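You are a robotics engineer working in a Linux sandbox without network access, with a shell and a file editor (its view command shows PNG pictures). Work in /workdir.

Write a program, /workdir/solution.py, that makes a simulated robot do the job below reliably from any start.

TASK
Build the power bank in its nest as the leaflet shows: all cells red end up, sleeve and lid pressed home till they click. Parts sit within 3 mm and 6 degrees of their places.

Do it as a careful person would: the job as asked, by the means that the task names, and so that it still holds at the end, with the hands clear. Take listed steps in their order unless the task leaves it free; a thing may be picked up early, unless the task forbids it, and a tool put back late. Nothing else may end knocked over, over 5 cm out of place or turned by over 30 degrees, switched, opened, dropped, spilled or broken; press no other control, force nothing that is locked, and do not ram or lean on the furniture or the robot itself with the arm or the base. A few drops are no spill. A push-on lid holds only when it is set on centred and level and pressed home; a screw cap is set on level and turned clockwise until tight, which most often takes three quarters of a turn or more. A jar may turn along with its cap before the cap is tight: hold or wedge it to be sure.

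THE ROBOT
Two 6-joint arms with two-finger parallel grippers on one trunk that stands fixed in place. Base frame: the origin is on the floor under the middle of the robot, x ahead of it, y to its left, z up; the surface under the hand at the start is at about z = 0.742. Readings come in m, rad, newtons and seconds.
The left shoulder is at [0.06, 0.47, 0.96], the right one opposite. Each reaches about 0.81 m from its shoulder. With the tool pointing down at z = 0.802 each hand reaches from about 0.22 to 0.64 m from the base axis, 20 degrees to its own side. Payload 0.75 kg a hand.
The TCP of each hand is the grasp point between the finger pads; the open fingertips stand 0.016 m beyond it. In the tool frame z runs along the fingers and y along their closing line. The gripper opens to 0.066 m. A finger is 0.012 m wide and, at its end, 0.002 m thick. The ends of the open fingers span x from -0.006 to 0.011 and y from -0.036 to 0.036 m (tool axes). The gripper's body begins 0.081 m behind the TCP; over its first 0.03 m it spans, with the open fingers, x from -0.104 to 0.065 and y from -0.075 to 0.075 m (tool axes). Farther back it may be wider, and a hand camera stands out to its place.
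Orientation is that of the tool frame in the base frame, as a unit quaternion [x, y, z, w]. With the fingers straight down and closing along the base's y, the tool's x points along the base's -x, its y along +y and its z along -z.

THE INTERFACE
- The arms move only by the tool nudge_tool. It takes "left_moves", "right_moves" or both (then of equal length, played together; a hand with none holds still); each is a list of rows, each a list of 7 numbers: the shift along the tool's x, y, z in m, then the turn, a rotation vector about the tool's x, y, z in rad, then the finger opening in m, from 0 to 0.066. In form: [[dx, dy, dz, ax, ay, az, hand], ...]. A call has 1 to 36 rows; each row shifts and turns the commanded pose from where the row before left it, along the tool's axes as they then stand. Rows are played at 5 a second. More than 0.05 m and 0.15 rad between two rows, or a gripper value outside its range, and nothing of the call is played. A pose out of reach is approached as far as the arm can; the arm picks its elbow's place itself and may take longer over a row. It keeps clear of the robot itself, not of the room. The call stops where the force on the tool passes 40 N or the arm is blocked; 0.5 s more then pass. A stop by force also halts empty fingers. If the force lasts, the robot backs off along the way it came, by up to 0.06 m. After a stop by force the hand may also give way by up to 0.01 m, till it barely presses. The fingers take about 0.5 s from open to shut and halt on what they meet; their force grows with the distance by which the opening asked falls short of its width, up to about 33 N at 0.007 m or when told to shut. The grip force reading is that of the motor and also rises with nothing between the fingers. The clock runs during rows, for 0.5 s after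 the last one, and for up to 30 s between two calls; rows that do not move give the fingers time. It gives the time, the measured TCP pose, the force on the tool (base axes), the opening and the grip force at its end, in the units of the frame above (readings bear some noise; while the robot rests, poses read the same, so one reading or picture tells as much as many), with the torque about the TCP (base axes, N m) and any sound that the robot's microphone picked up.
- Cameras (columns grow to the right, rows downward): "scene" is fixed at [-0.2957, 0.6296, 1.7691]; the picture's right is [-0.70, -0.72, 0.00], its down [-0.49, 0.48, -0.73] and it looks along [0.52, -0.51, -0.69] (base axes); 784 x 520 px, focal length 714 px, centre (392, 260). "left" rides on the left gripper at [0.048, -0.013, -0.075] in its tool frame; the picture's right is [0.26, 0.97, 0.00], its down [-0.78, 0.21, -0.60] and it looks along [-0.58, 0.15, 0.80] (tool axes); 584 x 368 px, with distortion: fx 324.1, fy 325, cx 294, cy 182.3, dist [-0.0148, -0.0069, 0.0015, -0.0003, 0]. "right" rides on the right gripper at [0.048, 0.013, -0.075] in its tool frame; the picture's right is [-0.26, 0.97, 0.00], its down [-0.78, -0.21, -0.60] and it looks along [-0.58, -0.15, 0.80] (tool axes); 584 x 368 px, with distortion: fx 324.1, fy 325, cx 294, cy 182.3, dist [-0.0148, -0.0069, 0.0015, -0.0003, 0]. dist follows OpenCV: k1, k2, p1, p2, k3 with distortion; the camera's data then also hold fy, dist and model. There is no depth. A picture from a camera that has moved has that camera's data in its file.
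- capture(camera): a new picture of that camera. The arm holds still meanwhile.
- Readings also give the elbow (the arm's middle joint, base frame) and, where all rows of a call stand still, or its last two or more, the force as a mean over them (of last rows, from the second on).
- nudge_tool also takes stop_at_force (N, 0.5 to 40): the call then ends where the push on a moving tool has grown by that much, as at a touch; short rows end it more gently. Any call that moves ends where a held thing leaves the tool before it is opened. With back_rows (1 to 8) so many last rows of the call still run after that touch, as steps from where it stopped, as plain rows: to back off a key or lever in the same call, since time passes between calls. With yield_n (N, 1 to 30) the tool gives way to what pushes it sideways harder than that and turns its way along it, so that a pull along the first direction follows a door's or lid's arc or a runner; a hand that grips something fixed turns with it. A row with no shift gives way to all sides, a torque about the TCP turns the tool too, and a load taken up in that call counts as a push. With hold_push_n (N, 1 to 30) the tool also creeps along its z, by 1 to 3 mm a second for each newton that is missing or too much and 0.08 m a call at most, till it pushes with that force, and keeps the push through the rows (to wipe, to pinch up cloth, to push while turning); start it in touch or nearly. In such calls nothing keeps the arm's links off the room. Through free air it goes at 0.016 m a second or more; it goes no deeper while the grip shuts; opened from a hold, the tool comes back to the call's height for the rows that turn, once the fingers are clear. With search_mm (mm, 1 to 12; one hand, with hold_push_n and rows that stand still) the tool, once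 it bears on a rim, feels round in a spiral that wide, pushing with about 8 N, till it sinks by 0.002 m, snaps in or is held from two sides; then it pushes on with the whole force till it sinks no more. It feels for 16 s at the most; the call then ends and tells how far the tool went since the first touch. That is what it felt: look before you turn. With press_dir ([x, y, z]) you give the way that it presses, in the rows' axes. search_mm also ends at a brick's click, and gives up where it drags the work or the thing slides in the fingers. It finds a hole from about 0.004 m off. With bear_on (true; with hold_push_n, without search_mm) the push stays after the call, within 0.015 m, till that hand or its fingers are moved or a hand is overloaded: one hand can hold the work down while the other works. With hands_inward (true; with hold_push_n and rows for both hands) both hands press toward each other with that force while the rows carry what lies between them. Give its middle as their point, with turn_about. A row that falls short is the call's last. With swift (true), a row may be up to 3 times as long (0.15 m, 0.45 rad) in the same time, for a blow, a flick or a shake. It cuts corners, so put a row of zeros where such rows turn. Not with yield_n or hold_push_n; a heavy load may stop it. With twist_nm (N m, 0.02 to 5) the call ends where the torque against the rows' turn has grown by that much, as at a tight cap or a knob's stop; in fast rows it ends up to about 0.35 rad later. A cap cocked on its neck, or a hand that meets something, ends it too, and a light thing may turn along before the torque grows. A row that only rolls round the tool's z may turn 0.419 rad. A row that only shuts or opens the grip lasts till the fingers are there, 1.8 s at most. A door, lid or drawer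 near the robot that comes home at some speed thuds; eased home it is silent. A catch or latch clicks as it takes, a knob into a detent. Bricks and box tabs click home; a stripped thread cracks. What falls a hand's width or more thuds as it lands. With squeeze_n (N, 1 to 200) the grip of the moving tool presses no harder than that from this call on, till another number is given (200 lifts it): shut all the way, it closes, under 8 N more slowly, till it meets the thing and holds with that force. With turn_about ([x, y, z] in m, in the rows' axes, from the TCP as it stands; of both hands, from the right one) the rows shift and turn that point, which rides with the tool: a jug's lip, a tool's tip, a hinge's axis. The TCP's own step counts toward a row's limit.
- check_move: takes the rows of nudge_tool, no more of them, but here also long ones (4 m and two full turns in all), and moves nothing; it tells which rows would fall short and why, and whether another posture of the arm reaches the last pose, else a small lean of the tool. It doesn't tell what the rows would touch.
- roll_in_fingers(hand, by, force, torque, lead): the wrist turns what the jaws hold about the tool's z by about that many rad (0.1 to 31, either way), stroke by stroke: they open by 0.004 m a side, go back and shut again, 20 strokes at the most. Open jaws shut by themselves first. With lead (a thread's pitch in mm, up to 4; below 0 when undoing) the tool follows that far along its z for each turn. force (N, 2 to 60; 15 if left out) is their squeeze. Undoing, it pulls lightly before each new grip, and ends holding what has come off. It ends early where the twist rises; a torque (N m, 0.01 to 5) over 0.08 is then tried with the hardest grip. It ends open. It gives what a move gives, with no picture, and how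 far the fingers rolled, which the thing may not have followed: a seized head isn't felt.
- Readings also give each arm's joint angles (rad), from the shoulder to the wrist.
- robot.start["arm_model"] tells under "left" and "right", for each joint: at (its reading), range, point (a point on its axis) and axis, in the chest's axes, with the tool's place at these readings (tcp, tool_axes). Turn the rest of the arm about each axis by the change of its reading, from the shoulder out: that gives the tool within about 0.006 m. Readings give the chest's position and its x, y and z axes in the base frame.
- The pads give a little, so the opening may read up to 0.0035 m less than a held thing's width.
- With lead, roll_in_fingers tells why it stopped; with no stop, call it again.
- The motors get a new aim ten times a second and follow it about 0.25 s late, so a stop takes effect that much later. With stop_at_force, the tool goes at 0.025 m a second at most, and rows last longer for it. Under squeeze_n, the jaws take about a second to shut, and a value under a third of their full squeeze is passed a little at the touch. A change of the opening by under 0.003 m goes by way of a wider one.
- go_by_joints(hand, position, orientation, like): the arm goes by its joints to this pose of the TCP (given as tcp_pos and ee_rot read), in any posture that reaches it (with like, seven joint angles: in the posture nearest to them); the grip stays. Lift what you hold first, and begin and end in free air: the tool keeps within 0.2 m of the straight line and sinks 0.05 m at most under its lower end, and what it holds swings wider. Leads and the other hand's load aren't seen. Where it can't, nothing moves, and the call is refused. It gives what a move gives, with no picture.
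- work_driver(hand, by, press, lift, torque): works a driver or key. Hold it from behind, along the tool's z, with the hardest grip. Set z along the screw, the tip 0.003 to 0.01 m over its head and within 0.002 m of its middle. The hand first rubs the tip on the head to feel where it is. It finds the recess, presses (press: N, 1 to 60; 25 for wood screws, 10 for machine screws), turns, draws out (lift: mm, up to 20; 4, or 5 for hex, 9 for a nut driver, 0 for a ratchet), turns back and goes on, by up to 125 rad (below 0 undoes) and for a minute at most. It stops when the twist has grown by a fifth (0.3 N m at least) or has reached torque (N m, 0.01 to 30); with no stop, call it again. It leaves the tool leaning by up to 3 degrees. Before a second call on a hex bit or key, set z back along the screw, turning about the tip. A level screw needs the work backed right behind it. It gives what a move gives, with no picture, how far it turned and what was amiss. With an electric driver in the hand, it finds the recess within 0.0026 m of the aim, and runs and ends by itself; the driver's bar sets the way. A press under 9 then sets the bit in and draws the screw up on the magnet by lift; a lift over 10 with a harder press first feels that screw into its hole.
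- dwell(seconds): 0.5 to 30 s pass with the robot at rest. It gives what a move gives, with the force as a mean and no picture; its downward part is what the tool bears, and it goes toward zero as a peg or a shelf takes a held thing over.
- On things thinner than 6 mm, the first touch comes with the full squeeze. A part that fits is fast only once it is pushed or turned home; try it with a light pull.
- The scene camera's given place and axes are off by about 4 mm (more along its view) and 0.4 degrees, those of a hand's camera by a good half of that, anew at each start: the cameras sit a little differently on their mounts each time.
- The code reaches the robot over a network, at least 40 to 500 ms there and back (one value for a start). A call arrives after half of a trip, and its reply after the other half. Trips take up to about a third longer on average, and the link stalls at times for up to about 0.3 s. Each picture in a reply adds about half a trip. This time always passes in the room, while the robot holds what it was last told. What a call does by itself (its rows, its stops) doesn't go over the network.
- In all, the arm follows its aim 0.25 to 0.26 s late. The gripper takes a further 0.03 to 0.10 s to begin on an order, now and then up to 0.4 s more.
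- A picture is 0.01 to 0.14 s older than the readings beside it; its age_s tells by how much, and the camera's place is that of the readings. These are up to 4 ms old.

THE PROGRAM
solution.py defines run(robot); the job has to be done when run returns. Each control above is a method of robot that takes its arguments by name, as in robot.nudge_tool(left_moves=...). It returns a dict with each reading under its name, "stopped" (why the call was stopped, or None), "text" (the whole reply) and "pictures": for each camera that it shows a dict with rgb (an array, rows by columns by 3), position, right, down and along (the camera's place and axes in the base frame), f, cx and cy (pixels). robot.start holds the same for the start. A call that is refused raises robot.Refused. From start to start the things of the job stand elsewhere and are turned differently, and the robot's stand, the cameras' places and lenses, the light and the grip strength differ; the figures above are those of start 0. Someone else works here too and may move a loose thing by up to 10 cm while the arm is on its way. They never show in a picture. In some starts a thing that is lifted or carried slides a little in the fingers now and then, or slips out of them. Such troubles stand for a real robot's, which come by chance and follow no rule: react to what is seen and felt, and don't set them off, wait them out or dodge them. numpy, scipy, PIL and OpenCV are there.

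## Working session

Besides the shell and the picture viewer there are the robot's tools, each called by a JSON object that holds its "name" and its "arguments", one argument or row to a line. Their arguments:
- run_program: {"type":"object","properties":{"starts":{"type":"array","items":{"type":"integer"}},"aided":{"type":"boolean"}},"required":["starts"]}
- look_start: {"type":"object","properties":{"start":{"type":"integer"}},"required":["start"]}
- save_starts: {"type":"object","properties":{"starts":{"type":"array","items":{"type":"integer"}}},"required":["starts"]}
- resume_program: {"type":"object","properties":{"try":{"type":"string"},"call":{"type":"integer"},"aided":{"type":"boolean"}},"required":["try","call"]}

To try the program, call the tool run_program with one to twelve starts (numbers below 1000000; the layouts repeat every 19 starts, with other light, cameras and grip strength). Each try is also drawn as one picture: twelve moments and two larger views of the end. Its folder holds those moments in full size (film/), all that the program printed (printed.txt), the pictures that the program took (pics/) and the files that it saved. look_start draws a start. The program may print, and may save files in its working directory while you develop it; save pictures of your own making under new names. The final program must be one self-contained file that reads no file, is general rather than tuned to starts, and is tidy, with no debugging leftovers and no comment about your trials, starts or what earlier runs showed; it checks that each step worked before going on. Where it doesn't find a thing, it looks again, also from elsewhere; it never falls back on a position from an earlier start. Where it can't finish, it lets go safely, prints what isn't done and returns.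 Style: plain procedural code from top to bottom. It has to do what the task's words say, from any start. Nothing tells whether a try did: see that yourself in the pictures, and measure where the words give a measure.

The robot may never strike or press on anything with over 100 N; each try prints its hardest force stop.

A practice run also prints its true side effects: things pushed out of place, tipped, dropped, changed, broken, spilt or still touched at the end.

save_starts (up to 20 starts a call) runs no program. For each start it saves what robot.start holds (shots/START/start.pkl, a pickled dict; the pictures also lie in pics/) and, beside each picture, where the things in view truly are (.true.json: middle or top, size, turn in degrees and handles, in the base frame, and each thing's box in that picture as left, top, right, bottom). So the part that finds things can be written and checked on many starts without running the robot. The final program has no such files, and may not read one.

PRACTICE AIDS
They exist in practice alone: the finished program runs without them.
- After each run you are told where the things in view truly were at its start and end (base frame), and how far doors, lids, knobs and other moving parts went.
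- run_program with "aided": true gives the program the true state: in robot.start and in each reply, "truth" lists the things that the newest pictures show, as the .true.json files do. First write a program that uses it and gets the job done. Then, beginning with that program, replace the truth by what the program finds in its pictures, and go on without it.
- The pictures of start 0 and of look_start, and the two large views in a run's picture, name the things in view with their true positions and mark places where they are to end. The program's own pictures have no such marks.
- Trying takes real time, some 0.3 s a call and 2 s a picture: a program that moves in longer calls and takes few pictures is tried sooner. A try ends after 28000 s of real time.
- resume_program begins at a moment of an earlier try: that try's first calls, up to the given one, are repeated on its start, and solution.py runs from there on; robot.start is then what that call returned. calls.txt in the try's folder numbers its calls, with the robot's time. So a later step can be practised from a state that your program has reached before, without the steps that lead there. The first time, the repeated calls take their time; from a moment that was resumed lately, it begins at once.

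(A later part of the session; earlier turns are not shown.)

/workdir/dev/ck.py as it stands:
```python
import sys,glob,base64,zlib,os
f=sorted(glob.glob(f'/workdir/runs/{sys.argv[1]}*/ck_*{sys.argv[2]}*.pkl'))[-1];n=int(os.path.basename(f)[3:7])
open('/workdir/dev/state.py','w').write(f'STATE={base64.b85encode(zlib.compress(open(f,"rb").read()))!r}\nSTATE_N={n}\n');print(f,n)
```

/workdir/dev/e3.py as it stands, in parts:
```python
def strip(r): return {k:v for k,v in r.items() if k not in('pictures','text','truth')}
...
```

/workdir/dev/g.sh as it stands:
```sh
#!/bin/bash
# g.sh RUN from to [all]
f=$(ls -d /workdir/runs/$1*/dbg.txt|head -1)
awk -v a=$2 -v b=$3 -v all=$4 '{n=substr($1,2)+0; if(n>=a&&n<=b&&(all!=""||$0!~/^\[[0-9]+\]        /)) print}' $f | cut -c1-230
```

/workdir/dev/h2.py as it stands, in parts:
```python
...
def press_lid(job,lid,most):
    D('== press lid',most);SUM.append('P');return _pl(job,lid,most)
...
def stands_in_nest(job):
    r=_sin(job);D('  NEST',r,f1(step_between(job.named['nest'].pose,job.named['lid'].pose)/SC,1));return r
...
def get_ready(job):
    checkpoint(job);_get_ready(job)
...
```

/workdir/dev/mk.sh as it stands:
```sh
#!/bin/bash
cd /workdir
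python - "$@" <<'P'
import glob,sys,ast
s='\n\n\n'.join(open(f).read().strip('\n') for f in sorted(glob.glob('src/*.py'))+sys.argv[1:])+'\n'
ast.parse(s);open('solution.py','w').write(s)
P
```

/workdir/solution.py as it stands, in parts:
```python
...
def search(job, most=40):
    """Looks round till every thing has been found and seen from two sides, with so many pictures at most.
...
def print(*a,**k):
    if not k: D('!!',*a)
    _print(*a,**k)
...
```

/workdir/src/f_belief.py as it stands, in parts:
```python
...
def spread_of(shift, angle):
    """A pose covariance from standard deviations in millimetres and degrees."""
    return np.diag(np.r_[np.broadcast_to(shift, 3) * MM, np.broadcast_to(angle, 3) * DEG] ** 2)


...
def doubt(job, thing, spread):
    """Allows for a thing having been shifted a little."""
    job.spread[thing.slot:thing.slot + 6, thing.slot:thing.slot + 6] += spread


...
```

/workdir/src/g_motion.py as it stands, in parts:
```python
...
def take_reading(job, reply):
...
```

{"name": "run_program", "arguments": {
  "starts": [149,150,151,152,153,167]
}}

```text
start 149: the program ran to its end; ended at 1111 s after 813 calls; force stops 0; side effects: none; picture: runs/078_start149/film.png
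truly, at the start (base frame, m): bottom cap middle [0.313, 0.334, 0.749], turned -179.0 degrees; green contact board middle [0.423, -0.166, 0.756], turned -90.0 degrees; cell cage middle [0.318, 0.142, 0.782], turned 156.0 degrees; cell middle [0.657, 0.276, 0.772], turned -95.0 degrees; cell middle [0.395, 0.291, 0.774], turned -51.0 degrees; cell middle [0.476, 0.249, 0.779], turned -13.0 degrees; cell middle [0.41, 0.139, 0.774], turned -74.0 degrees; cell middle [0.293, -0.122, 0.774], turned 68.0 degrees; blue contact board middle [0.423, -0.266, 0.759], turned -90.0 degrees; red control board middle [0.423, -0.366, 0.76], turned -90.0 degrees; sleeve middle [0.318, -0.326, 0.781], turned -169.0 degrees; port lid middle [0.337, -0.012, 0.749], turned 88.0 degrees; board rest middle [0.423, -0.266, 0.748], turned -90.0 degrees; cell stand middle [0.475, 0.229, 0.753], turned -93.0 degrees; leaflet middle [0.62, -0.004, 0.873], turned -90.0 degrees
truly, at the end (base frame, m): bottom cap middle [0.451, 0.0, 0.755], turned -90.0 degrees; red control board middle [0.45, 0.001, 0.836], turned -90.0 degrees; power button middle [0.438, 0.001, 0.84], turned -150.0 degrees; sleeve middle [0.451, 0.0, 0.795], turned 91.0 degrees; port lid middle [0.451, 0.0, 0.837], turned -90.0 degrees; charger middle [0.293, -0.675, 0.753], turned -90.0 degrees; board rest middle [0.423, -0.266, 0.748], turned -90.0 degrees; boxed phone middle [0.17, -0.675, 0.75], turned -88.0 degrees; cable box middle [0.39, -0.675, 0.749], turned -92.0 degrees; cell stand middle [0.474, 0.23, 0.753], turned -93.0 degrees
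Setback: the green does not sit in its place.
Setback: the cell is no longer in the fingers.
The power bank is built; sleeve and lid have clicked.
cap green ^3.5 slide cage c2 c6 c4 c3 c5 c5 c1 blue red button sq3:-0.4 sleeve <snap> [red -1.4 1.2] lid P <snap> | calls 813 views 148 cpu 127 MB 287

start 150: the program ran to its end; ended at 936 s after 788 calls; force stops 0; side effects: none; picture: runs/078_start150/film.png
truly, at the start (base frame, m): bottom cap middle [0.406, -0.012, 0.749], turned 7.0 degrees; green contact board middle [0.511, -0.27, 0.756], turned -91.0 degrees; cell cage middle [0.378, 0.202, 0.782], turned -176.0 degrees; cell middle [0.556, 0.299, 0.774], turned 158.0 degrees; cell middle [0.639, 0.243, 0.772], turned 75.0 degrees; cell middle [0.645, 0.166, 0.772], turned -147.0 degrees; cell middle [0.422, 0.055, 0.774], turned -107.0 degrees; cell middle [0.501, 0.101, 0.779], turned 70.0 degrees; cell middle [0.414, -0.128, 0.751], turned -91.0 degrees; blue contact board middle [0.509, -0.37, 0.759], turned -91.0 degrees; red control board middle [0.507, -0.47, 0.76], turned -91.0 degrees; power button middle [0.339, -0.163, 0.748], turned -132.0 degrees; sleeve middle [0.399, -0.547, 0.781], turned -122.0 degrees; port lid middle [0.384, -0.229, 0.749], turned 96.0 degrees; cell stand middle [0.501, 0.161, 0.753], turned -90.0 degrees; board rest middle [0.509, -0.37, 0.748], turned -91.0 degrees
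truly, at the end (base frame, m): bottom cap middle [0.5, -0.1, 0.755], turned 90.0 degrees; green contact board middle [0.501, -0.099, 0.757], turned -90.0 degrees; cell cage middle [0.5, -0.099, 0.797], turned -90.0 degrees; cell middle [0.511, -0.1, 0.791], turned 165.0 degrees; cell middle [0.511, -0.121, 0.791], turned 79.0 degrees; cell middle [0.49, -0.1, 0.791], turned -101.0 degrees; cell middle [0.511, -0.078, 0.791], turned -115.0 degrees; cell middle [0.49, -0.078, 0.791], turned 6.0 degrees; cell middle [0.489, -0.122, 0.791], turned -134.0 degrees; blue contact board middle [0.501, -0.099, 0.827], turned -90.0 degrees; red control board middle [0.5, -0.1, 0.836], turned -88.0 degrees; power button middle [0.489, -0.1, 0.84], turned -30.0 degrees; sleeve middle [0.5, -0.1, 0.795], turned 90.0 degrees; port lid middle [0.5, -0.1, 0.837], turned -90.0 degrees; board rest middle [0.509, -0.37, 0.748], turned -91.0 degrees; divider middle [0.286, 0.755, 0.787], turned 0.0 degrees
The power bank is built; sleeve and lid have clicked.
c1~ cap green ^2.3 cage~ cage c1 c5 c4 c6 c2 c3 blue red button sq3:1.3 sleeve <snap> [red -1.2 -1.4] lid P <snap> | calls 788 views 132 cpu 95 MB 287

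start 151: the program ran to its end; ended at 910 s after 708 calls; force stops 0; side effects: none; picture: runs/078_start151/film.png
truly, at the start (base frame, m): bottom cap middle [0.415, -0.129, 0.749], turned 170.0 degrees; green contact board middle [0.565, -0.17, 0.756], turned -90.0 degrees; cell cage middle [0.461, 0.342, 0.782], turned -3.0 degrees; cell middle [0.681, 0.365, 0.772], turned -4.0 degrees; cell middle [0.638, 0.288, 0.772], turned -69.0 degrees; cell middle [0.434, 0.165, 0.774], turned -125.0 degrees; cell middle [0.501, 0.182, 0.774], turned -52.0 degrees; cell middle [0.559, 0.209, 0.779], turned 71.0 degrees; cell middle [0.406, 0.106, 0.774], turned 179.0 degrees; blue contact board middle [0.565, -0.27, 0.759], turned -90.0 degrees; red control board middle [0.565, -0.37, 0.76], turned -90.0 degrees; power button middle [0.468, 0.069, 0.748], turned -109.0 degrees; sleeve middle [0.46, -0.379, 0.781], turned -62.0 degrees; port lid middle [0.434, -0.246, 0.749], turned 17.0 degrees; board rest middle [0.565, -0.27, 0.748], turned -90.0 degrees
truly, at the end (base frame, m): bottom cap middle [0.551, 0.0, 0.755], turned -90.0 degrees; cell cage middle [0.55, 0.001, 0.797], turned -90.0 degrees; red control board middle [0.55, 0.001, 0.836], turned -90.0 degrees; power button middle [0.538, 0.001, 0.84], turned -45.0 degrees; port lid middle [0.551, 0.0, 0.837], turned -90.0 degrees; boxed phone middle [0.27, -0.675, 0.75], turned -88.0 degrees; charger middle [0.393, -0.675, 0.753], turned -90.0 degrees; cable box middle [0.49, -0.675, 0.749], turned -92.0 degrees; cell stand middle [0.556, 0.27, 0.753], turned -89.0 degrees; board rest middle [0.565, -0.27, 0.748], turned -90.0 degrees
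The power bank is built; sleeve and lid have clicked.
cap green ^4.1 cage c4 c6 c5 c2 c3 c1 blue red button sq4:-0.2 sleeve <snap> [red -1.2 1.1] lid P <snap, pop> S <snap> | calls 708 views 123 cpu 100 MB 281

start 152: the program ran to its end; ended at 1207 s after 742 calls; force stops 0; side effects: none; picture: runs/078_start152/film.png
truly, at the start (base frame, m): bottom cap middle [0.288, -0.068, 0.749], turned 90.0 degrees; green contact board middle [0.411, -0.188, 0.756], turned -93.0 degrees; cell cage middle [0.322, 0.296, 0.782], turned 54.0 degrees; cell middle [0.483, 0.282, 0.772], turned -49.0 degrees; cell middle [0.415, 0.305, 0.779], turned -50.0 degrees; cell middle [0.415, 0.265, 0.779], turned -10.0 degrees; cell middle [0.415, 0.225, 0.779], turned 30.0 degrees; cell middle [0.299, 0.186, 0.774], turned -163.0 degrees; cell middle [0.315, 0.067, 0.774], turned 27.0 degrees; blue contact board middle [0.405, -0.287, 0.759], turned -93.0 degrees; red control board middle [0.4, -0.387, 0.76], turned -93.0 degrees; power button middle [0.339, 0.019, 0.748], turned 69.0 degrees; sleeve middle [0.298, -0.441, 0.781], turned -167.0 degrees; port lid middle [0.239, 0.064, 0.749], turned -74.0 degrees; board rest middle [0.405, -0.287, 0.748], turned -93.0 degrees; cell stand middle [0.415, 0.245, 0.753], turned -90.0 degrees
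truly, at the end (base frame, m): bottom cap middle [0.4, 0.0, 0.755], turned -90.0 degrees; cell cage middle [0.399, 0.0, 0.797], turned -90.0 degrees; cell middle [0.41, 0.022, 0.791], turned -134.0 degrees; cell middle [0.389, 0.022, 0.791], turned 33.0 degrees; blue contact board middle [0.4, 0.001, 0.827], turned 90.0 degrees; red control board middle [0.399, 0.0, 0.836], turned -90.0 degrees; power button middle [0.387, -0.001, 0.84], turned 31.0 degrees; sleeve middle [0.4, 0.0, 0.795], turned 91.0 degrees; port lid middle [0.4, 0.0, 0.837], turned -89.0 degrees; board rest middle [0.405, -0.287, 0.748], turned -93.0 degrees; charger middle [0.243, -0.675, 0.753], turned -90.0 degrees; cable box middle [0.34, -0.675, 0.749], turned -92.0 degrees; cell stand middle [0.413, 0.246, 0.753], turned -90.0 degrees; boxed phone middle [0.12, -0.675, 0.75], turned -88.0 degrees
Setback: the green does not sit in its place.
The power bank is built; sleeve and lid have clicked.
cap green ^7.8 slide cage c1 c4 c3 c5 c2 c6 blue red button sq3:0.4 sleeve <snap> [red -1.8 -0.5] lid P <snap> | calls 742 views 127 cpu 114 MB 288

start 153: the program ran to its end; ended at 955 s after 730 calls; force stops 0; side effects: none; picture: runs/078_start153/film.png
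truly, at the start (base frame, m): bottom cap middle [0.261, 0.011, 0.749], turned 180.0 degrees; green contact board middle [0.414, -0.25, 0.756], turned -92.0 degrees; cell cage middle [0.311, 0.334, 0.782], turned -61.0 degrees; cell middle [0.264, 0.267, 0.774], turned -21.0 degrees; cell middle [0.484, 0.143, 0.772], turned 141.0 degrees; cell middle [0.323, 0.164, 0.774], turned -68.0 degrees; cell middle [0.34, 0.118, 0.774], turned 87.0 degrees; cell middle [0.275, 0.073, 0.774], turned 78.0 degrees; cell middle [0.272, -0.057, 0.774], turned -4.0 degrees; blue contact board middle [0.411, -0.35, 0.759], turned -92.0 degrees; red control board middle [0.408, -0.45, 0.76], turned -92.0 degrees; sleeve middle [0.301, -0.356, 0.781], turned -163.0 degrees; port lid middle [0.278, -0.115, 0.749], turned 175.0 degrees; cell stand middle [0.415, 0.145, 0.753], turned -90.0 degrees; leaflet middle [0.572, -0.155, 0.873], turned -90.0 degrees; board rest middle [0.411, -0.35, 0.748], turned -92.0 degrees
truly, at the end (base frame, m): bottom cap middle [0.4, -0.1, 0.755], turned 90.0 degrees; cell cage middle [0.399, -0.101, 0.797], turned 90.0 degrees; cell middle [0.41, -0.101, 0.791], turned 161.0 degrees; cell middle [0.41, -0.122, 0.791], turned -15.0 degrees; cell middle [0.388, -0.122, 0.791], turned -169.0 degrees; blue contact board middle [0.399, -0.101, 0.827], turned 90.0 degrees; red control board middle [0.399, -0.1, 0.836], turned -90.0 degrees; sleeve middle [0.4, -0.1, 0.795], turned 90.0 degrees; port lid middle [0.4, -0.1, 0.839], turned -90.0 degrees; board rest middle [0.411, -0.35, 0.748], turned -92.0 degrees; divider middle [0.282, 0.755, 0.787], turned 0.0 degrees; divider middle [0.25, 0.755, 0.787], turned 0.0 degrees; divider middle [0.311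, 0.755, 0.787], turned 0.0 degrees; divider middle [0.218, 0.755, 0.787], turned 0.0 degrees; divider middle [0.346, 0.755, 0.787], turned 0.0 degrees; divider stand middle [0.265, 0.755, 0.753], turned -90.0 degrees
The power bank is built; sleeve and lid have clicked.
cap green ^3.7 cage c6 c2 c5 c3 c1 c4 blue red button sq3:0.0 sleeve <snap> [red -1.4 -0.9] lid <snap> | calls 730 views 136 cpu 123 MB 305

start 167: the program ran to its end; ended at 1299 s after 1060 calls; force stops 0; side effects: none; picture: runs/078_start167/film.png
truly, at the start (base frame, m): bottom cap middle [0.389, 0.363, 0.749], turned -12.0 degrees; green contact board middle [0.515, -0.22, 0.756], turned -90.0 degrees; cell cage middle [0.365, 0.049, 0.782], turned 159.0 degrees; cell middle [0.381, 0.247, 0.774], turned 92.0 degrees; cell middle [0.359, 0.188, 0.774], turned 72.0 degrees; cell middle [0.506, 0.233, 0.779], turned -4.0 degrees; cell middle [0.545, 0.193, 0.774], turned -171.0 degrees; cell middle [0.342, 0.111, 0.774], turned -84.0 degrees; cell middle [0.499, -0.034, 0.781], turned -36.0 degrees; blue contact board middle [0.515, -0.32, 0.759], turned -90.0 degrees; red control board middle [0.515, -0.42, 0.76], turned -90.0 degrees; power button middle [0.39, -0.17, 0.748], turned -171.0 degrees; sleeve middle [0.357, -0.057, 0.781], turned -78.0 degrees; port lid middle [0.391, -0.242, 0.749], turned -57.0 degrees; cell stand middle [0.508, 0.214, 0.753], turned -84.0 degrees; leaflet middle [0.669, -0.035, 0.873], turned -89.0 degrees
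truly, at the end (base frame, m): bottom cap middle [0.5, -0.05, 0.755], turned 90.0 degrees; cell cage middle [0.499, -0.051, 0.797], turned 90.0 degrees; cell middle [0.51, -0.028, 0.791], turned 128.0 degrees; cell middle [0.488, -0.029, 0.791], turned 100.0 degrees; blue contact board middle [0.499, -0.05, 0.827], turned -90.0 degrees; red control board middle [0.499, -0.05, 0.836], turned -90.0 degrees; power button middle [0.488, -0.05, 0.84], turned 101.0 degrees; sleeve middle [0.5, -0.05, 0.795], turned -90.0 degrees; port lid middle [0.5, -0.05, 0.837], turned -90.0 degrees; board rest middle [0.515, -0.32, 0.748], turned -90.0 degrees; charger middle [0.343, -0.725, 0.753], turned -90.0 degrees; boxed phone middle [0.22, -0.725, 0.75], turned -88.0 degrees; cable box middle [0.44, -0.725, 0.749], turned -92.0 degrees; cell stand middle [0.508, 0.214, 0.753], turned -84.0 degrees; divider middle [0.35, 0.805, 0.787], turned 0.0 degrees; divider middle [0.382, 0.805, 0.787], turned 0.0 degrees
Setback: the cap does not sit in its place.
Setback: the cage does not sit in its place.
The power bank is built; sleeve and lid have clicked.
c6~ cap cap cap green ^5.1 c5~ cage cage c6 c5 c3 c4 c1 c2 blue red button sq43:-0.3 sleeve <snap> [red -1.7 0.1] lid P <snap> | calls 1060 views 178 cpu 131 MB 290
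```

```bash
cd /workdir; dev/g.sh 078_start153 685 730 all | cut -c1-150; ls runs/078_start153/ck_07*; grep -l "lid <snap>" runs/0[5-7]*/printed.txt | wc -l;  grep -l "lid P" runs/0[5-7]*/printed.txt | wc -l
```

```text
[687]   look127r: nest? 1.00/0.1/0.0 sleeve 0.87/0.5/0.6
[687]   OFF sleeve red -1.4 -0.9 75.3 yaw 0.1 0.88/0.8
[687]   OFF sleeve button -13.5 -0.6 79.9 yaw 0.4 0.72/1.0
[687]   way lid  seat  right cost 2.3 final True tilt 0 camup True tip 0.0 0.0 5.5 lift 2 to 394.3 -98.0 831.0 t 0.3
[687] == lid at 272.6 -113.9 748.9 yaw 176 tilt 0 right final True t 896
[691]   look128r: lid 0.81/0.8/0.4
[694]   look129r: lid 0.77/0.9/0.1
[694]        0.2 -0.7 -22.7 p -0.1 s 8.0 F -3.7 -0.1 -8.8
[695]        -1.3 -0.9 -15.4 p 0.6 s 7.7 F -3.5 -1.5 -2.9
[696]        0.7 0.1 -7.2 p 0.1 s 3.6 F -0.4 -1.6 -5.1
[697]        1.0 0.7 -2.7 p -0.9 s 0.0 F -2.5 -3.4 -6.3
[698]        1.0 0.7 -2.6 p -1.0 s 0.0 F -3.5 -2.1 -9.3
[699]        1.0 1.0 -0.8 p -2.8 s 0.0 F -5.2 -4.6 -13.0
[703]   look130r: 
[703]     load 0.65/0.8 True
[703]   held 0.1 -0.0 0.4 -0.3 -0.0 0.1 gap 0.053
[703]   way lid held seat  right cost 1.7 final True tilt 0 camup True tip 0.1 0.0 5.9 lift 2 to 394.3 -98.0 831.0 t 0.2
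[707]   look131r: 
[707]     load 0.57/0.8 True
[710]   look132r: 
[710]     load 0.69/0.8 True
[710]        0.3 1.0 -23.7 p 0.4 s 5.4 F 4.9 -1.8 -5.7
[711]        0.5 0.0 -17.8 p -0.2 s 2.5 F 3.2 -6.1 -0.3
[712]        0.1 -0.6 -16.1 p 0.6 s 2.5 F 2.5 -4.3 -0.6
[713]        -0.4 -1.4 -13.7 p 0.7 s 1.2 F -2.7 -6.8 4.2
[715]     load 0.78/0.8 True
[715]   look133r: lid 0.78/0.8/0.1 nest? 1.00/0.0/0.0
[715]        0.9 0.4 -11.1 p -0.6 s 2.5 F -2.4 -6.1 -2.0
[716]        -0.2 -0.0 -10.0 p 0.8 s 2.5 F -2.4 -4.6 0.4
[717]        0.4 1.1 -7.4 p 0.7 s 0.0 F -1.6 -1.9 -4.8
[718]        0.5 1.5 -5.0 p -1.7 s 2.5  2.7 -4.5 -8.7
[719]        0.6 1.2 -3.7 p -0.5 s 1.7  2.5 -1.1 -10.5
[720]   at -0.7 -1.2 1.8 -0.9 0.3 0.0 lift 0.0025 p -0.7
[722]    heard snap
[726]   look134r: nest? 1.00/0.1/0.0 lid 0.74/0.8/2.2
[728]   face 394.2 -98.5 839.0 lid right
[729]   look135r: nest 0.90/0.3/0.0 lid 0.73/1.0/0.1
[729]   NEST True -0.5 -0.2 84.3 0.1 0.0 0.2
[730] !! The power bank is built; sleeve and lid have clicked.
[730] !! cap green ^3.7 cage c6 c2 c5 c3 c1 c4 blue red button sq3:0.0 sleeve <snap> [red -1.4 -0.9] lid <snap> | calls 730 views 136 cpu 123 MB 305
runs/078_start153/ck_0729.pkl
runs/078_start153/ck_0730.pkl
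11
49
```

```bash
cd /workdir; python dev/ck.py 078_start153 0730; cat > dev/hook.py <<'P'
def build(job):
    take_reading(job,job.robot.start);lid=job.named['lid']
    for most in (5,9):
        get_ready(job);press_lid(job,lid,most);get_ready(job);doubt(job,lid,spread_of((.3,.3,2),.5));stands_in_nest(job)
    return []
P
dev/mk.sh dev/h2.py dev/state.py dev/hook.py
```

```text
/workdir/runs/078_start153/ck_0730.pkl 730
```

{"name": "resume_program", "arguments": {
  "try": "runs/078_start153",
  "call": 730
}}

```text
start 153: the program ran to its end; ended at 1016 s after 45 calls; force stops 0; side effects: none; picture: runs/079_start153/film.png
truly, at the start (base frame, m): bottom cap middle [0.261, 0.011, 0.749], turned 180.0 degrees; green contact board middle [0.414, -0.25, 0.756], turned -92.0 degrees; cell cage middle [0.311, 0.334, 0.782], turned -61.0 degrees; cell middle [0.264, 0.267, 0.774], turned -21.0 degrees; cell middle [0.484, 0.143, 0.772], turned 141.0 degrees; cell middle [0.323, 0.164, 0.774], turned -68.0 degrees; cell middle [0.34, 0.118, 0.774], turned 87.0 degrees; cell middle [0.275, 0.073, 0.774], turned 78.0 degrees; cell middle [0.272, -0.057, 0.774], turned -4.0 degrees; blue contact board middle [0.411, -0.35, 0.759], turned -92.0 degrees; red control board middle [0.408, -0.45, 0.76], turned -92.0 degrees; sleeve middle [0.301, -0.356, 0.781], turned -163.0 degrees; port lid middle [0.278, -0.115, 0.749], turned 175.0 degrees; cell stand middle [0.415, 0.145, 0.753], turned -90.0 degrees; leaflet middle [0.572, -0.155, 0.873], turned -90.0 degrees; board rest middle [0.411, -0.35, 0.748], turned -92.0 degrees
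truly, at the end (base frame, m): bottom cap middle [0.4, -0.1, 0.755], turned 90.0 degrees; red control board middle [0.399, -0.1, 0.836], turned -90.0 degrees; power button middle [0.387, -0.1, 0.84], turned 89.0 degrees; sleeve middle [0.4, -0.1, 0.795], turned 90.0 degrees; port lid middle [0.4, -0.1, 0.839], turned -90.0 degrees; board rest middle [0.411, -0.35, 0.748], turned -92.0 degrees; divider middle [0.282, 0.755, 0.787], turned 0.0 degrees; divider middle [0.25, 0.755, 0.787], turned 0.0 degrees; divider middle [0.311, 0.755, 0.787], turned 0.0 degrees; divider middle [0.218, 0.755, 0.787], turned 0.0 degrees; divider middle [0.346, 0.755, 0.787], turned 0.0 degrees; divider stand middle [0.265, 0.755, 0.753], turned -90.0 degrees; charger middle [0.243, -0.775, 0.753], turned -90.0 degrees; cable box middle [0.34, -0.775, 0.749], turned -92.0 degrees; cell stand middle [0.415, 0.145, 0.753], turned -90.0 degrees
left []
P P | calls 775 views 4 cpu 4 MB 161
```

```bash
cd /workdir; cp -r src bak/src_l; dev/mk.sh; awk 'length>120{print FILENAME": "FNR}' solution.py; wc -l solution.py; python - <<'P'
import ast,re
s=open('/workdir/solution.py').read();t=ast.parse(s)
names=[n.name for n in t.body if isinstance(n,(ast.FunctionDef,ast.ClassDef))]+[x.id for n in t.body if isinstance(n,ast.Assign) for tg in n.targets for x in ast.walk(tg) if isinstance(x,ast.Name)]
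print('dups',{n for n in names if names.count(n)>1})
print('unused',[n for n in names if len(re.findall(r'\b'+n+r'\b',s))<2])
print([l for l in s.split('\n') if re.search(r'open\(|pickle|truth|start \d|trial|debug|earlier run',l)])
print([l.strip() for l in s.split('\n') if 'print(' in l])
P
python -m pyflakes solution.py 2>&1 | head; sed -n 1,110p solution.py
```

```text
2639 solution.py
dups set()
unused ['run']
[]
['print(f"Setback: {trouble}.")', 'print(f"Setback: {trouble}.")', 'print(f"Not done: {\', \'.join(left)}." if left else "The power bank is built; sleeve and lid have clicked.")']
python3.13: No module named pyflakes
"""Builds the power bank in its nest: cap, green board, cage, six cells, blue board, red board,
button, sleeve and lid, in the leaflet's order.

Things are found by laying their known shapes onto the pictures of the hand cameras. The same fits
true up the arms, whose readings are some degrees off. Each part is picked up, checked in the
fingers, lowered into its seat and inspected there; whatever goes amiss is looked at and tried again.
"""

import contextlib
import itertools
from functools import lru_cache
from types import SimpleNamespace as Record

import cv2
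import numpy as np
from scipy.linalg import block_diag
from scipy.ndimage import map_coordinates
from scipy.spatial import ConvexHull, KDTree
from scipy.spatial.transform import Rotation

# ----------------------------------------------------------------------------
# Geometry. Poses are 4 x 4 matrices in the base frame, lengths are in metres.
# ----------------------------------------------------------------------------

MM = 0.001
DEG = np.pi / 180
UP = np.array([0.0, 0.0, 1.0])


def unit(v):
    v = np.asarray(v, float)
    return v / np.maximum(np.linalg.norm(v, axis=-1, keepdims=True), 1e-12)


def turn(rotvec):
    return cv2.Rodrigues(np.asarray(rotvec, float))[0]


def rotvec_of(R):
    return Rotation.from_matrix(R).as_rotvec()


def pose(position=(0, 0, 0), R=np.eye(3)):
    T = np.eye(4)
    T[:3, :3], T[:3, 3] = R, position
    return T


def level(position, yaw=0.0):
    return pose(position, turn(UP * yaw))


def inv(T):
    return pose(-T[:3, :3].T @ T[:3, 3], T[:3, :3].T)


def apply(T, points):
    return np.asarray(points) @ T[:3, :3].T + T[:3, 3]


def moved(T, step):
    """T shifted by step[:3] and turned about its own origin by step[3:], in base axes."""
    step = np.r_[step, 0, 0, 0][:6]
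    return pose(T[:3, 3] + step[:3], turn(step[3:]) @ T[:3, :3])


def raised(T, height):
    """Takes one pose or a stack of them."""
    T = np.array(T)
    T[..., 2, 3] += height
    return T


def step_between(A, B):
    return np.r_[B[:3, 3] - A[:3, 3], rotvec_of(B[:3, :3] @ A[:3, :3].T)]


def yaw_of(T):
    return np.arctan2(T[1, 0], T[0, 0])


def tilt_of(T):
    return np.arccos(np.clip(T[2, 2], -1, 1))


def wrap(angle):
    return (angle + np.pi) % (2 * np.pi) - np.pi


def size(v):
    return float(np.linalg.norm(v))


def some_of(rows, count):
    return rows[np.linspace(0, len(rows) - 1, min(len(rows), count)).astype(int)]


# ----------------------------------------------------------------------------
# Shapes. A shape is a list of pieces, given in millimetres: edges that show in
# a picture, and convex solids that hide what lies behind them. The origin is
# the middle of the underside, and x runs along the long side.
# ----------------------------------------------------------------------------

BRIGHTER, DARKER, EITHER = 1, -1, 0
CORNERS = ((1, 1), (-1, 1), (-1, -1), (1, -1))


def rim(x, y, length, width, radius, z, inside=EITHER, weight=1.0):
    """The level outline of a rounded rectangle; `inside` tells how it looks against the outside."""
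    hx, hy = length / 2 - radius, width / 2 - radius
```

```bash
cd /workdir; python - <<'P'
import dis,builtins,types
g={};exec(compile(open('solution.py').read(),'solution.py','exec'),g)
def walk(c):
    for i in dis.get_instructions(c):
        if i.opname=='LOAD_GLOBAL' and i.argval not in g and not hasattr(builtins,i.argval): print('undefined',c.co_name,i.argval)
    for k in c.co_consts:
        if isinstance(k,types.CodeType): walk(k)
for v in list(g.values()):
    v=getattr(v,'__wrapped__',v)
    if isinstance(v,types.FunctionType) and v.__code__.co_filename=='solution.py': walk(v.__code__)
print('ok')
P
cp solution.py bak/final_1.py; md5sum solution.py
```

```text
ok
8888c23c5e86a2aae106b7c46d92cf66  solution.py
```

{"name": "run_program", "arguments": {
  "starts": [154,155,156,157,158,159]
}}

```text
start 154: the program ran to its end; ended at 958 s after 796 calls; force stops 0; side effects: none; picture: runs/080_start154/film.png
truly, at the start (base frame, m): bottom cap middle [0.326, -0.039, 0.749], turned 22.0 degrees; green contact board middle [0.465, -0.22, 0.756], turned -90.0 degrees; cell cage middle [0.445, 0.407, 0.782], turned 91.0 degrees; cell middle [0.379, 0.336, 0.774], turned 134.0 degrees; cell middle [0.561, 0.253, 0.772], turned 169.0 degrees; cell middle [0.465, 0.215, 0.779], turned -10.0 degrees; cell middle [0.516, 0.182, 0.774], turned 95.0 degrees; cell middle [0.353, 0.045, 0.774], turned 109.0 degrees; cell middle [0.362, -0.142, 0.774], turned -126.0 degrees; blue contact board middle [0.465, -0.32, 0.759], turned -90.0 degrees; red control board middle [0.465, -0.42, 0.76], turned -90.0 degrees; power button middle [0.353, -0.194, 0.748], turned 164.0 degrees; sleeve middle [0.334, -0.413, 0.781], turned -106.0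 degrees; port lid middle [0.352, -0.306, 0.749], turned 157.0 degrees; board rest middle [0.465, -0.32, 0.748], turned -90.0 degrees; leaflet middle [0.629, -0.062, 0.873], turned -90.0 degrees
truly, at the end (base frame, m): bottom cap middle [0.45, -0.05, 0.755], turned 90.0 degrees; cell cage middle [0.45, -0.05, 0.797], turned 90.0 degrees; cell middle [0.439, -0.028, 0.791], turned 23.0 degrees; cell middle [0.439, -0.05, 0.791], turned 3.0 degrees; cell middle [0.461, -0.028, 0.791], turned 102.0 degrees; cell middle [0.439, -0.072, 0.791], turned -12.0 degrees; blue contact board middle [0.45, -0.051, 0.827], turned 90.0 degrees; red control board middle [0.45, -0.05, 0.836], turned -91.0 degrees; power button middle [0.438, -0.05, 0.84], turned 32.0 degrees; sleeve middle [0.45, -0.05, 0.795], turned 90.0 degrees; port lid middle [0.45, -0.05, 0.837], turned -90.0 degrees; board rest middle [0.465, -0.32, 0.748], turned -90.0 degrees; charger middle [0.293, -0.725, 0.753], turned -90.0 degrees; boxed phone middle [0.17, -0.725, 0.75], turned -88.0 degrees; cable box middle [0.39, -0.725, 0.749], turned -92.0 degrees; cell stand middle [0.465, 0.195, 0.753], turned -90.0 degrees
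Setback: the green does not sit in its place.
The power bank is built; sleeve and lid have clicked.

start 155: the program ran to its end; ended at 1182 s after 970 calls; force stops 0; side effects: none; picture: runs/080_start155/film.png
truly, at the start (base frame, m): bottom cap middle [0.389, 0.126, 0.749], turned -121.0 degrees; green contact board middle [0.514, -0.225, 0.756], turned -94.0 degrees; cell cage middle [0.385, 0.392, 0.782], turned -170.0 degrees; cell middle [0.603, 0.346, 0.749], turned -93.0 degrees; cell middle [0.447, 0.31, 0.774], turned -27.0 degrees; cell middle [0.611, 0.234, 0.749], turned 93.0 degrees; cell middle [0.519, 0.161, 0.779], turned 30.0 degrees; cell middle [0.543, 0.017, 0.756], turned -103.0 degrees; cell middle [0.503, -0.039, 0.781], turned 166.0 degrees; blue contact board middle [0.508, -0.325, 0.759], turned -94.0 degrees; red control board middle [0.502, -0.425, 0.76], turned -94.0 degrees; power button middle [0.435, -0.264, 0.748], turned -80.0 degrees; sleeve middle [0.38, -0.367, 0.781], turned -52.0 degrees; port lid middle [0.375, -0.034, 0.749], turned -89.0 degrees; cell stand middle [0.519, 0.181, 0.753], turned -90.0 degrees; board rest middle [0.508, -0.325, 0.748], turned -94.0 degrees
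truly, at the end (base frame, m): bottom cap middle [0.5, -0.05, 0.755], turned -90.0 degrees; red control board middle [0.5, -0.049, 0.836], turned -90.0 degrees; power button middle [0.489, -0.049, 0.84], turned 21.0 degrees; sleeve middle [0.5, -0.05, 0.795], turned -90.0 degrees; port lid middle [0.5, -0.049, 0.839], turned -90.0 degrees; board rest middle [0.508, -0.325, 0.748], turned -94.0 degrees; charger middle [0.343, -0.725, 0.753], turned -90.0 degrees; boxed phone middle [0.22, -0.725, 0.75], turned -88.0 degrees; cable box middle [0.44, -0.725, 0.749], turned -92.0 degrees; cell stand middle [0.519, 0.181, 0.753], turned -90.0 degrees
The power bank is built; sleeve and lid have clicked.

start 156: the program ran to its end; ended at 889 s after 736 calls; force stops 0; side effects: none; picture: runs/080_start156/film.png
truly, at the start (base frame, m): bottom cap middle [0.348, 0.08, 0.749], turned -175.0 degrees; green contact board middle [0.46, -0.214, 0.756], turned -87.0 degrees; cell cage middle [0.351, 0.298, 0.782], turned -160.0 degrees; cell middle [0.605, 0.341, 0.772], turned -56.0 degrees; cell middle [0.465, 0.305, 0.779], turned -50.0 degrees; cell middle [0.282, 0.234, 0.774], turned 79.0 degrees; cell middle [0.392, 0.187, 0.774], turned -22.0 degrees; cell middle [0.283, 0.153, 0.774], turned 177.0 degrees; cell middle [0.302, -0.025, 0.774], turned -118.0 degrees; blue contact board middle [0.466, -0.313, 0.759], turned -87.0 degrees; red control board middle [0.472, -0.413, 0.76], turned -87.0 degrees; power button middle [0.317, -0.395, 0.748], turned -179.0 degrees; sleeve middle [0.34, -0.288, 0.781], turned 173.0 degrees; port lid middle [0.341, -0.14, 0.749], turned 29.0 degrees; leaflet middle [0.624, 0.0, 0.873], turned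 -90.0 degrees; board rest middle [0.466, -0.313, 0.748], turned -87.0 degrees
truly, at the end (base frame, m): bottom cap middle [0.45, 0.001, 0.755], turned -90.0 degrees; red control board middle [0.45, 0.001, 0.836], turned -90.0 degrees; power button middle [0.438, 0.001, 0.84], turned 78.0 degrees; sleeve middle [0.45, 0.001, 0.795], turned 91.0 degrees; port lid middle [0.45, 0.001, 0.837], turned -89.0 degrees; charger middle [0.293, -0.675, 0.753], turned -90.0 degrees; board rest middle [0.466, -0.313, 0.748], turned -87.0 degrees; boxed phone middle [0.17, -0.675, 0.75], turned -88.0 degrees; cable box middle [0.39, -0.675, 0.749], turned -92.0 degrees; cell stand middle [0.464, 0.245, 0.753], turned -90.0 degrees
The power bank is built; sleeve and lid have clicked.

start 157: the program ran to its end; ended at 892 s after 736 calls; force stops 0; side effects: none; picture: runs/080_start157/film.png
truly, at the start (base frame, m): bottom cap middle [0.307, 0.161, 0.749], turned 101.0 degrees; green contact board middle [0.361, -0.243, 0.756], turned -83.0 degrees; cell cage middle [0.245, 0.004, 0.782], turned -58.0 degrees; cell middle [0.296, 0.282, 0.774], turned 153.0 degrees; cell middle [0.302, 0.233, 0.774], turned -81.0 degrees; cell middle [0.509, 0.237, 0.772], turned 37.0 degrees; cell middle [0.415, 0.175, 0.779], turned 30.0 degrees; cell middle [0.319, 0.023, 0.774], turned -34.0 degrees; cell middle [0.305, -0.097, 0.774], turned 46.0 degrees; blue contact board middle [0.374, -0.342, 0.759], turned -83.0 degrees; red control board middle [0.387, -0.441, 0.76], turned -83.0 degrees; sleeve middle [0.57, -0.382, 0.779], turned 116.0 degrees; port lid middle [0.259, -0.426, 0.749], turned 12.0 degrees; cell stand middle [0.415, 0.195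, 0.753], turned -90.0 degrees; leaflet middle [0.574, -0.05, 0.873], turned -90.0 degrees; board rest middle [0.374, -0.342, 0.748], turned -83.0 degrees
truly, at the end (base frame, m): bottom cap middle [0.4, -0.05, 0.755], turned -90.0 degrees; red control board middle [0.401, -0.051, 0.836], turned -89.0 degrees; power button middle [0.389, -0.05, 0.84], turned 158.0 degrees; sleeve middle [0.4, -0.05, 0.795], turned -90.0 degrees; port lid middle [0.4, -0.05, 0.837], turned -90.0 degrees; board rest middle [0.374, -0.342, 0.748], turned -83.0 degrees; charger middle [0.243, -0.725, 0.753], turned -90.0 degrees; cable box middle [0.34, -0.725, 0.749], turned -92.0 degrees; cell stand middle [0.414, 0.195, 0.753], turned -90.0 degrees; boxed phone middle [0.12, -0.725, 0.75], turned -88.0 degrees; divider stand middle [0.265, 0.805, 0.753], turned -90.0 degrees
Setback: the right arm did not get there (stopped in row 7 (right hand): the held thing left the tool; the commanded pose is now the measured one).
Setback: the cell is not where it was.
The power bank is built; sleeve and lid have clicked.

start 158: the program ran to its end; ended at 1133 s after 795 calls; force stops 0; side effects: none; picture: runs/080_start158/film.png
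truly, at the start (base frame, m): bottom cap middle [0.381, 0.144, 0.749], turned -37.0 degrees; green contact board middle [0.464, -0.216, 0.756], turned -87.0 degrees; cell cage middle [0.37, 0.306, 0.782], turned 65.0 degrees; cell middle [0.297, 0.27, 0.774], turned -86.0 degrees; cell middle [0.633, 0.286, 0.772], turned 39.0 degrees; cell middle [0.465, 0.265, 0.779], turned -10.0 degrees; cell middle [0.465, 0.225, 0.779], turned 30.0 degrees; cell middle [0.465, 0.185, 0.779], turned 70.0 degrees; cell middle [0.325, 0.064, 0.774], turned -103.0 degrees; blue contact board middle [0.47, -0.316, 0.759], turned -87.0 degrees; red control board middle [0.476, -0.416, 0.76], turned -87.0 degrees; power button middle [0.357, -0.003, 0.748], turned 52.0 degrees; sleeve middle [0.321, -0.328, 0.781], turned -161.0 degrees; port lid middle [0.333, -0.127, 0.749], turned 110.0 degrees; board rest middle [0.47, -0.316, 0.748], turned -87.0 degrees; cell stand middle [0.465, 0.245, 0.753], turned -90.0 degrees
truly, at the end (base frame, m): bottom cap middle [0.45, 0.0, 0.755], turned 90.0 degrees; red control board middle [0.451, -0.001, 0.836], turned -91.0 degrees; power button middle [0.44, -0.001, 0.84], turned 50.0 degrees; sleeve middle [0.45, 0.0, 0.795], turned 90.0 degrees; port lid middle [0.45, 0.0, 0.837], turned -90.0 degrees; charger middle [0.293, -0.675, 0.753], turned -90.0 degrees; board rest middle [0.47, -0.316, 0.748], turned -87.0 degrees; boxed phone middle [0.17, -0.675, 0.75], turned -88.0 degrees; cable box middle [0.39, -0.675, 0.749], turned -92.0 degrees; cell stand middle [0.464, 0.245, 0.753], turned -90.0 degrees
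The power bank is built; sleeve and lid have clicked.

start 159: the program ran to its end; ended at 1058 s after 764 calls; force stops 0; side effects: none; picture: runs/080_start159/film.png
truly, at the start (base frame, m): bottom cap middle [0.319, -0.03, 0.749], turned 151.0 degrees; green contact board middle [0.465, -0.17, 0.756], turned -90.0 degrees; cell cage middle [0.395, 0.305, 0.782], turned 103.0 degrees; cell middle [0.449, 0.414, 0.774], turned 38.0 degrees; cell middle [0.554, 0.339, 0.749], turned 87.0 degrees; cell middle [0.359, 0.229, 0.774], turned -162.0 degrees; cell middle [0.468, 0.2, 0.779], turned 32.0 degrees; cell middle [0.355, 0.106, 0.774], turned 59.0 degrees; cell middle [0.399, 0.079, 0.774], turned -38.0 degrees; blue contact board middle [0.465, -0.27, 0.759], turned -90.0 degrees; red control board middle [0.465, -0.37, 0.76], turned -90.0 degrees; power button middle [0.374, -0.233, 0.748], turned 152.0 degrees; sleeve middle [0.341, -0.374, 0.781], turned -165.0 degrees; port lid middle [0.361, -0.16, 0.749], turned 107.0 degrees; cell stand middle [0.467, 0.22, 0.753], turned -88.0 degrees; board rest middle [0.465, -0.27, 0.748], turned -90.0 degrees
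truly, at the end (base frame, m): bottom cap middle [0.45, 0.0, 0.755], turned 90.0 degrees; red control board middle [0.449, -0.001, 0.836], turned -91.0 degrees; power button middle [0.437, 0.0, 0.84], turned 26.0 degrees; sleeve middle [0.45, 0.0, 0.795], turned 89.0 degrees; port lid middle [0.45, 0.0, 0.837], turned -90.0 degrees; charger middle [0.293, -0.675, 0.753], turned -90.0 degrees; boxed phone middle [0.17, -0.675, 0.75], turned -88.0 degrees; cable box middle [0.39, -0.675, 0.749], turned -92.0 degrees; board rest middle [0.465, -0.27, 0.748], turned -90.0 degrees; cell stand middle [0.466, 0.221, 0.753], turned -88.0 degrees
The power bank is built; sleeve and lid have clicked.
```

```bash
cd /workdir; md5sum solution.py bak/final_1.py; wc -l solution.py; ls runs | tail -8
```

```text
8888c23c5e86a2aae106b7c46d92cf66  solution.py
8888c23c5e86a2aae106b7c46d92cf66  bak/final_1.py
2639 solution.py
078_start167
079_start153
080_start154
080_start155
080_start156
080_start157
080_start158
080_start159
```

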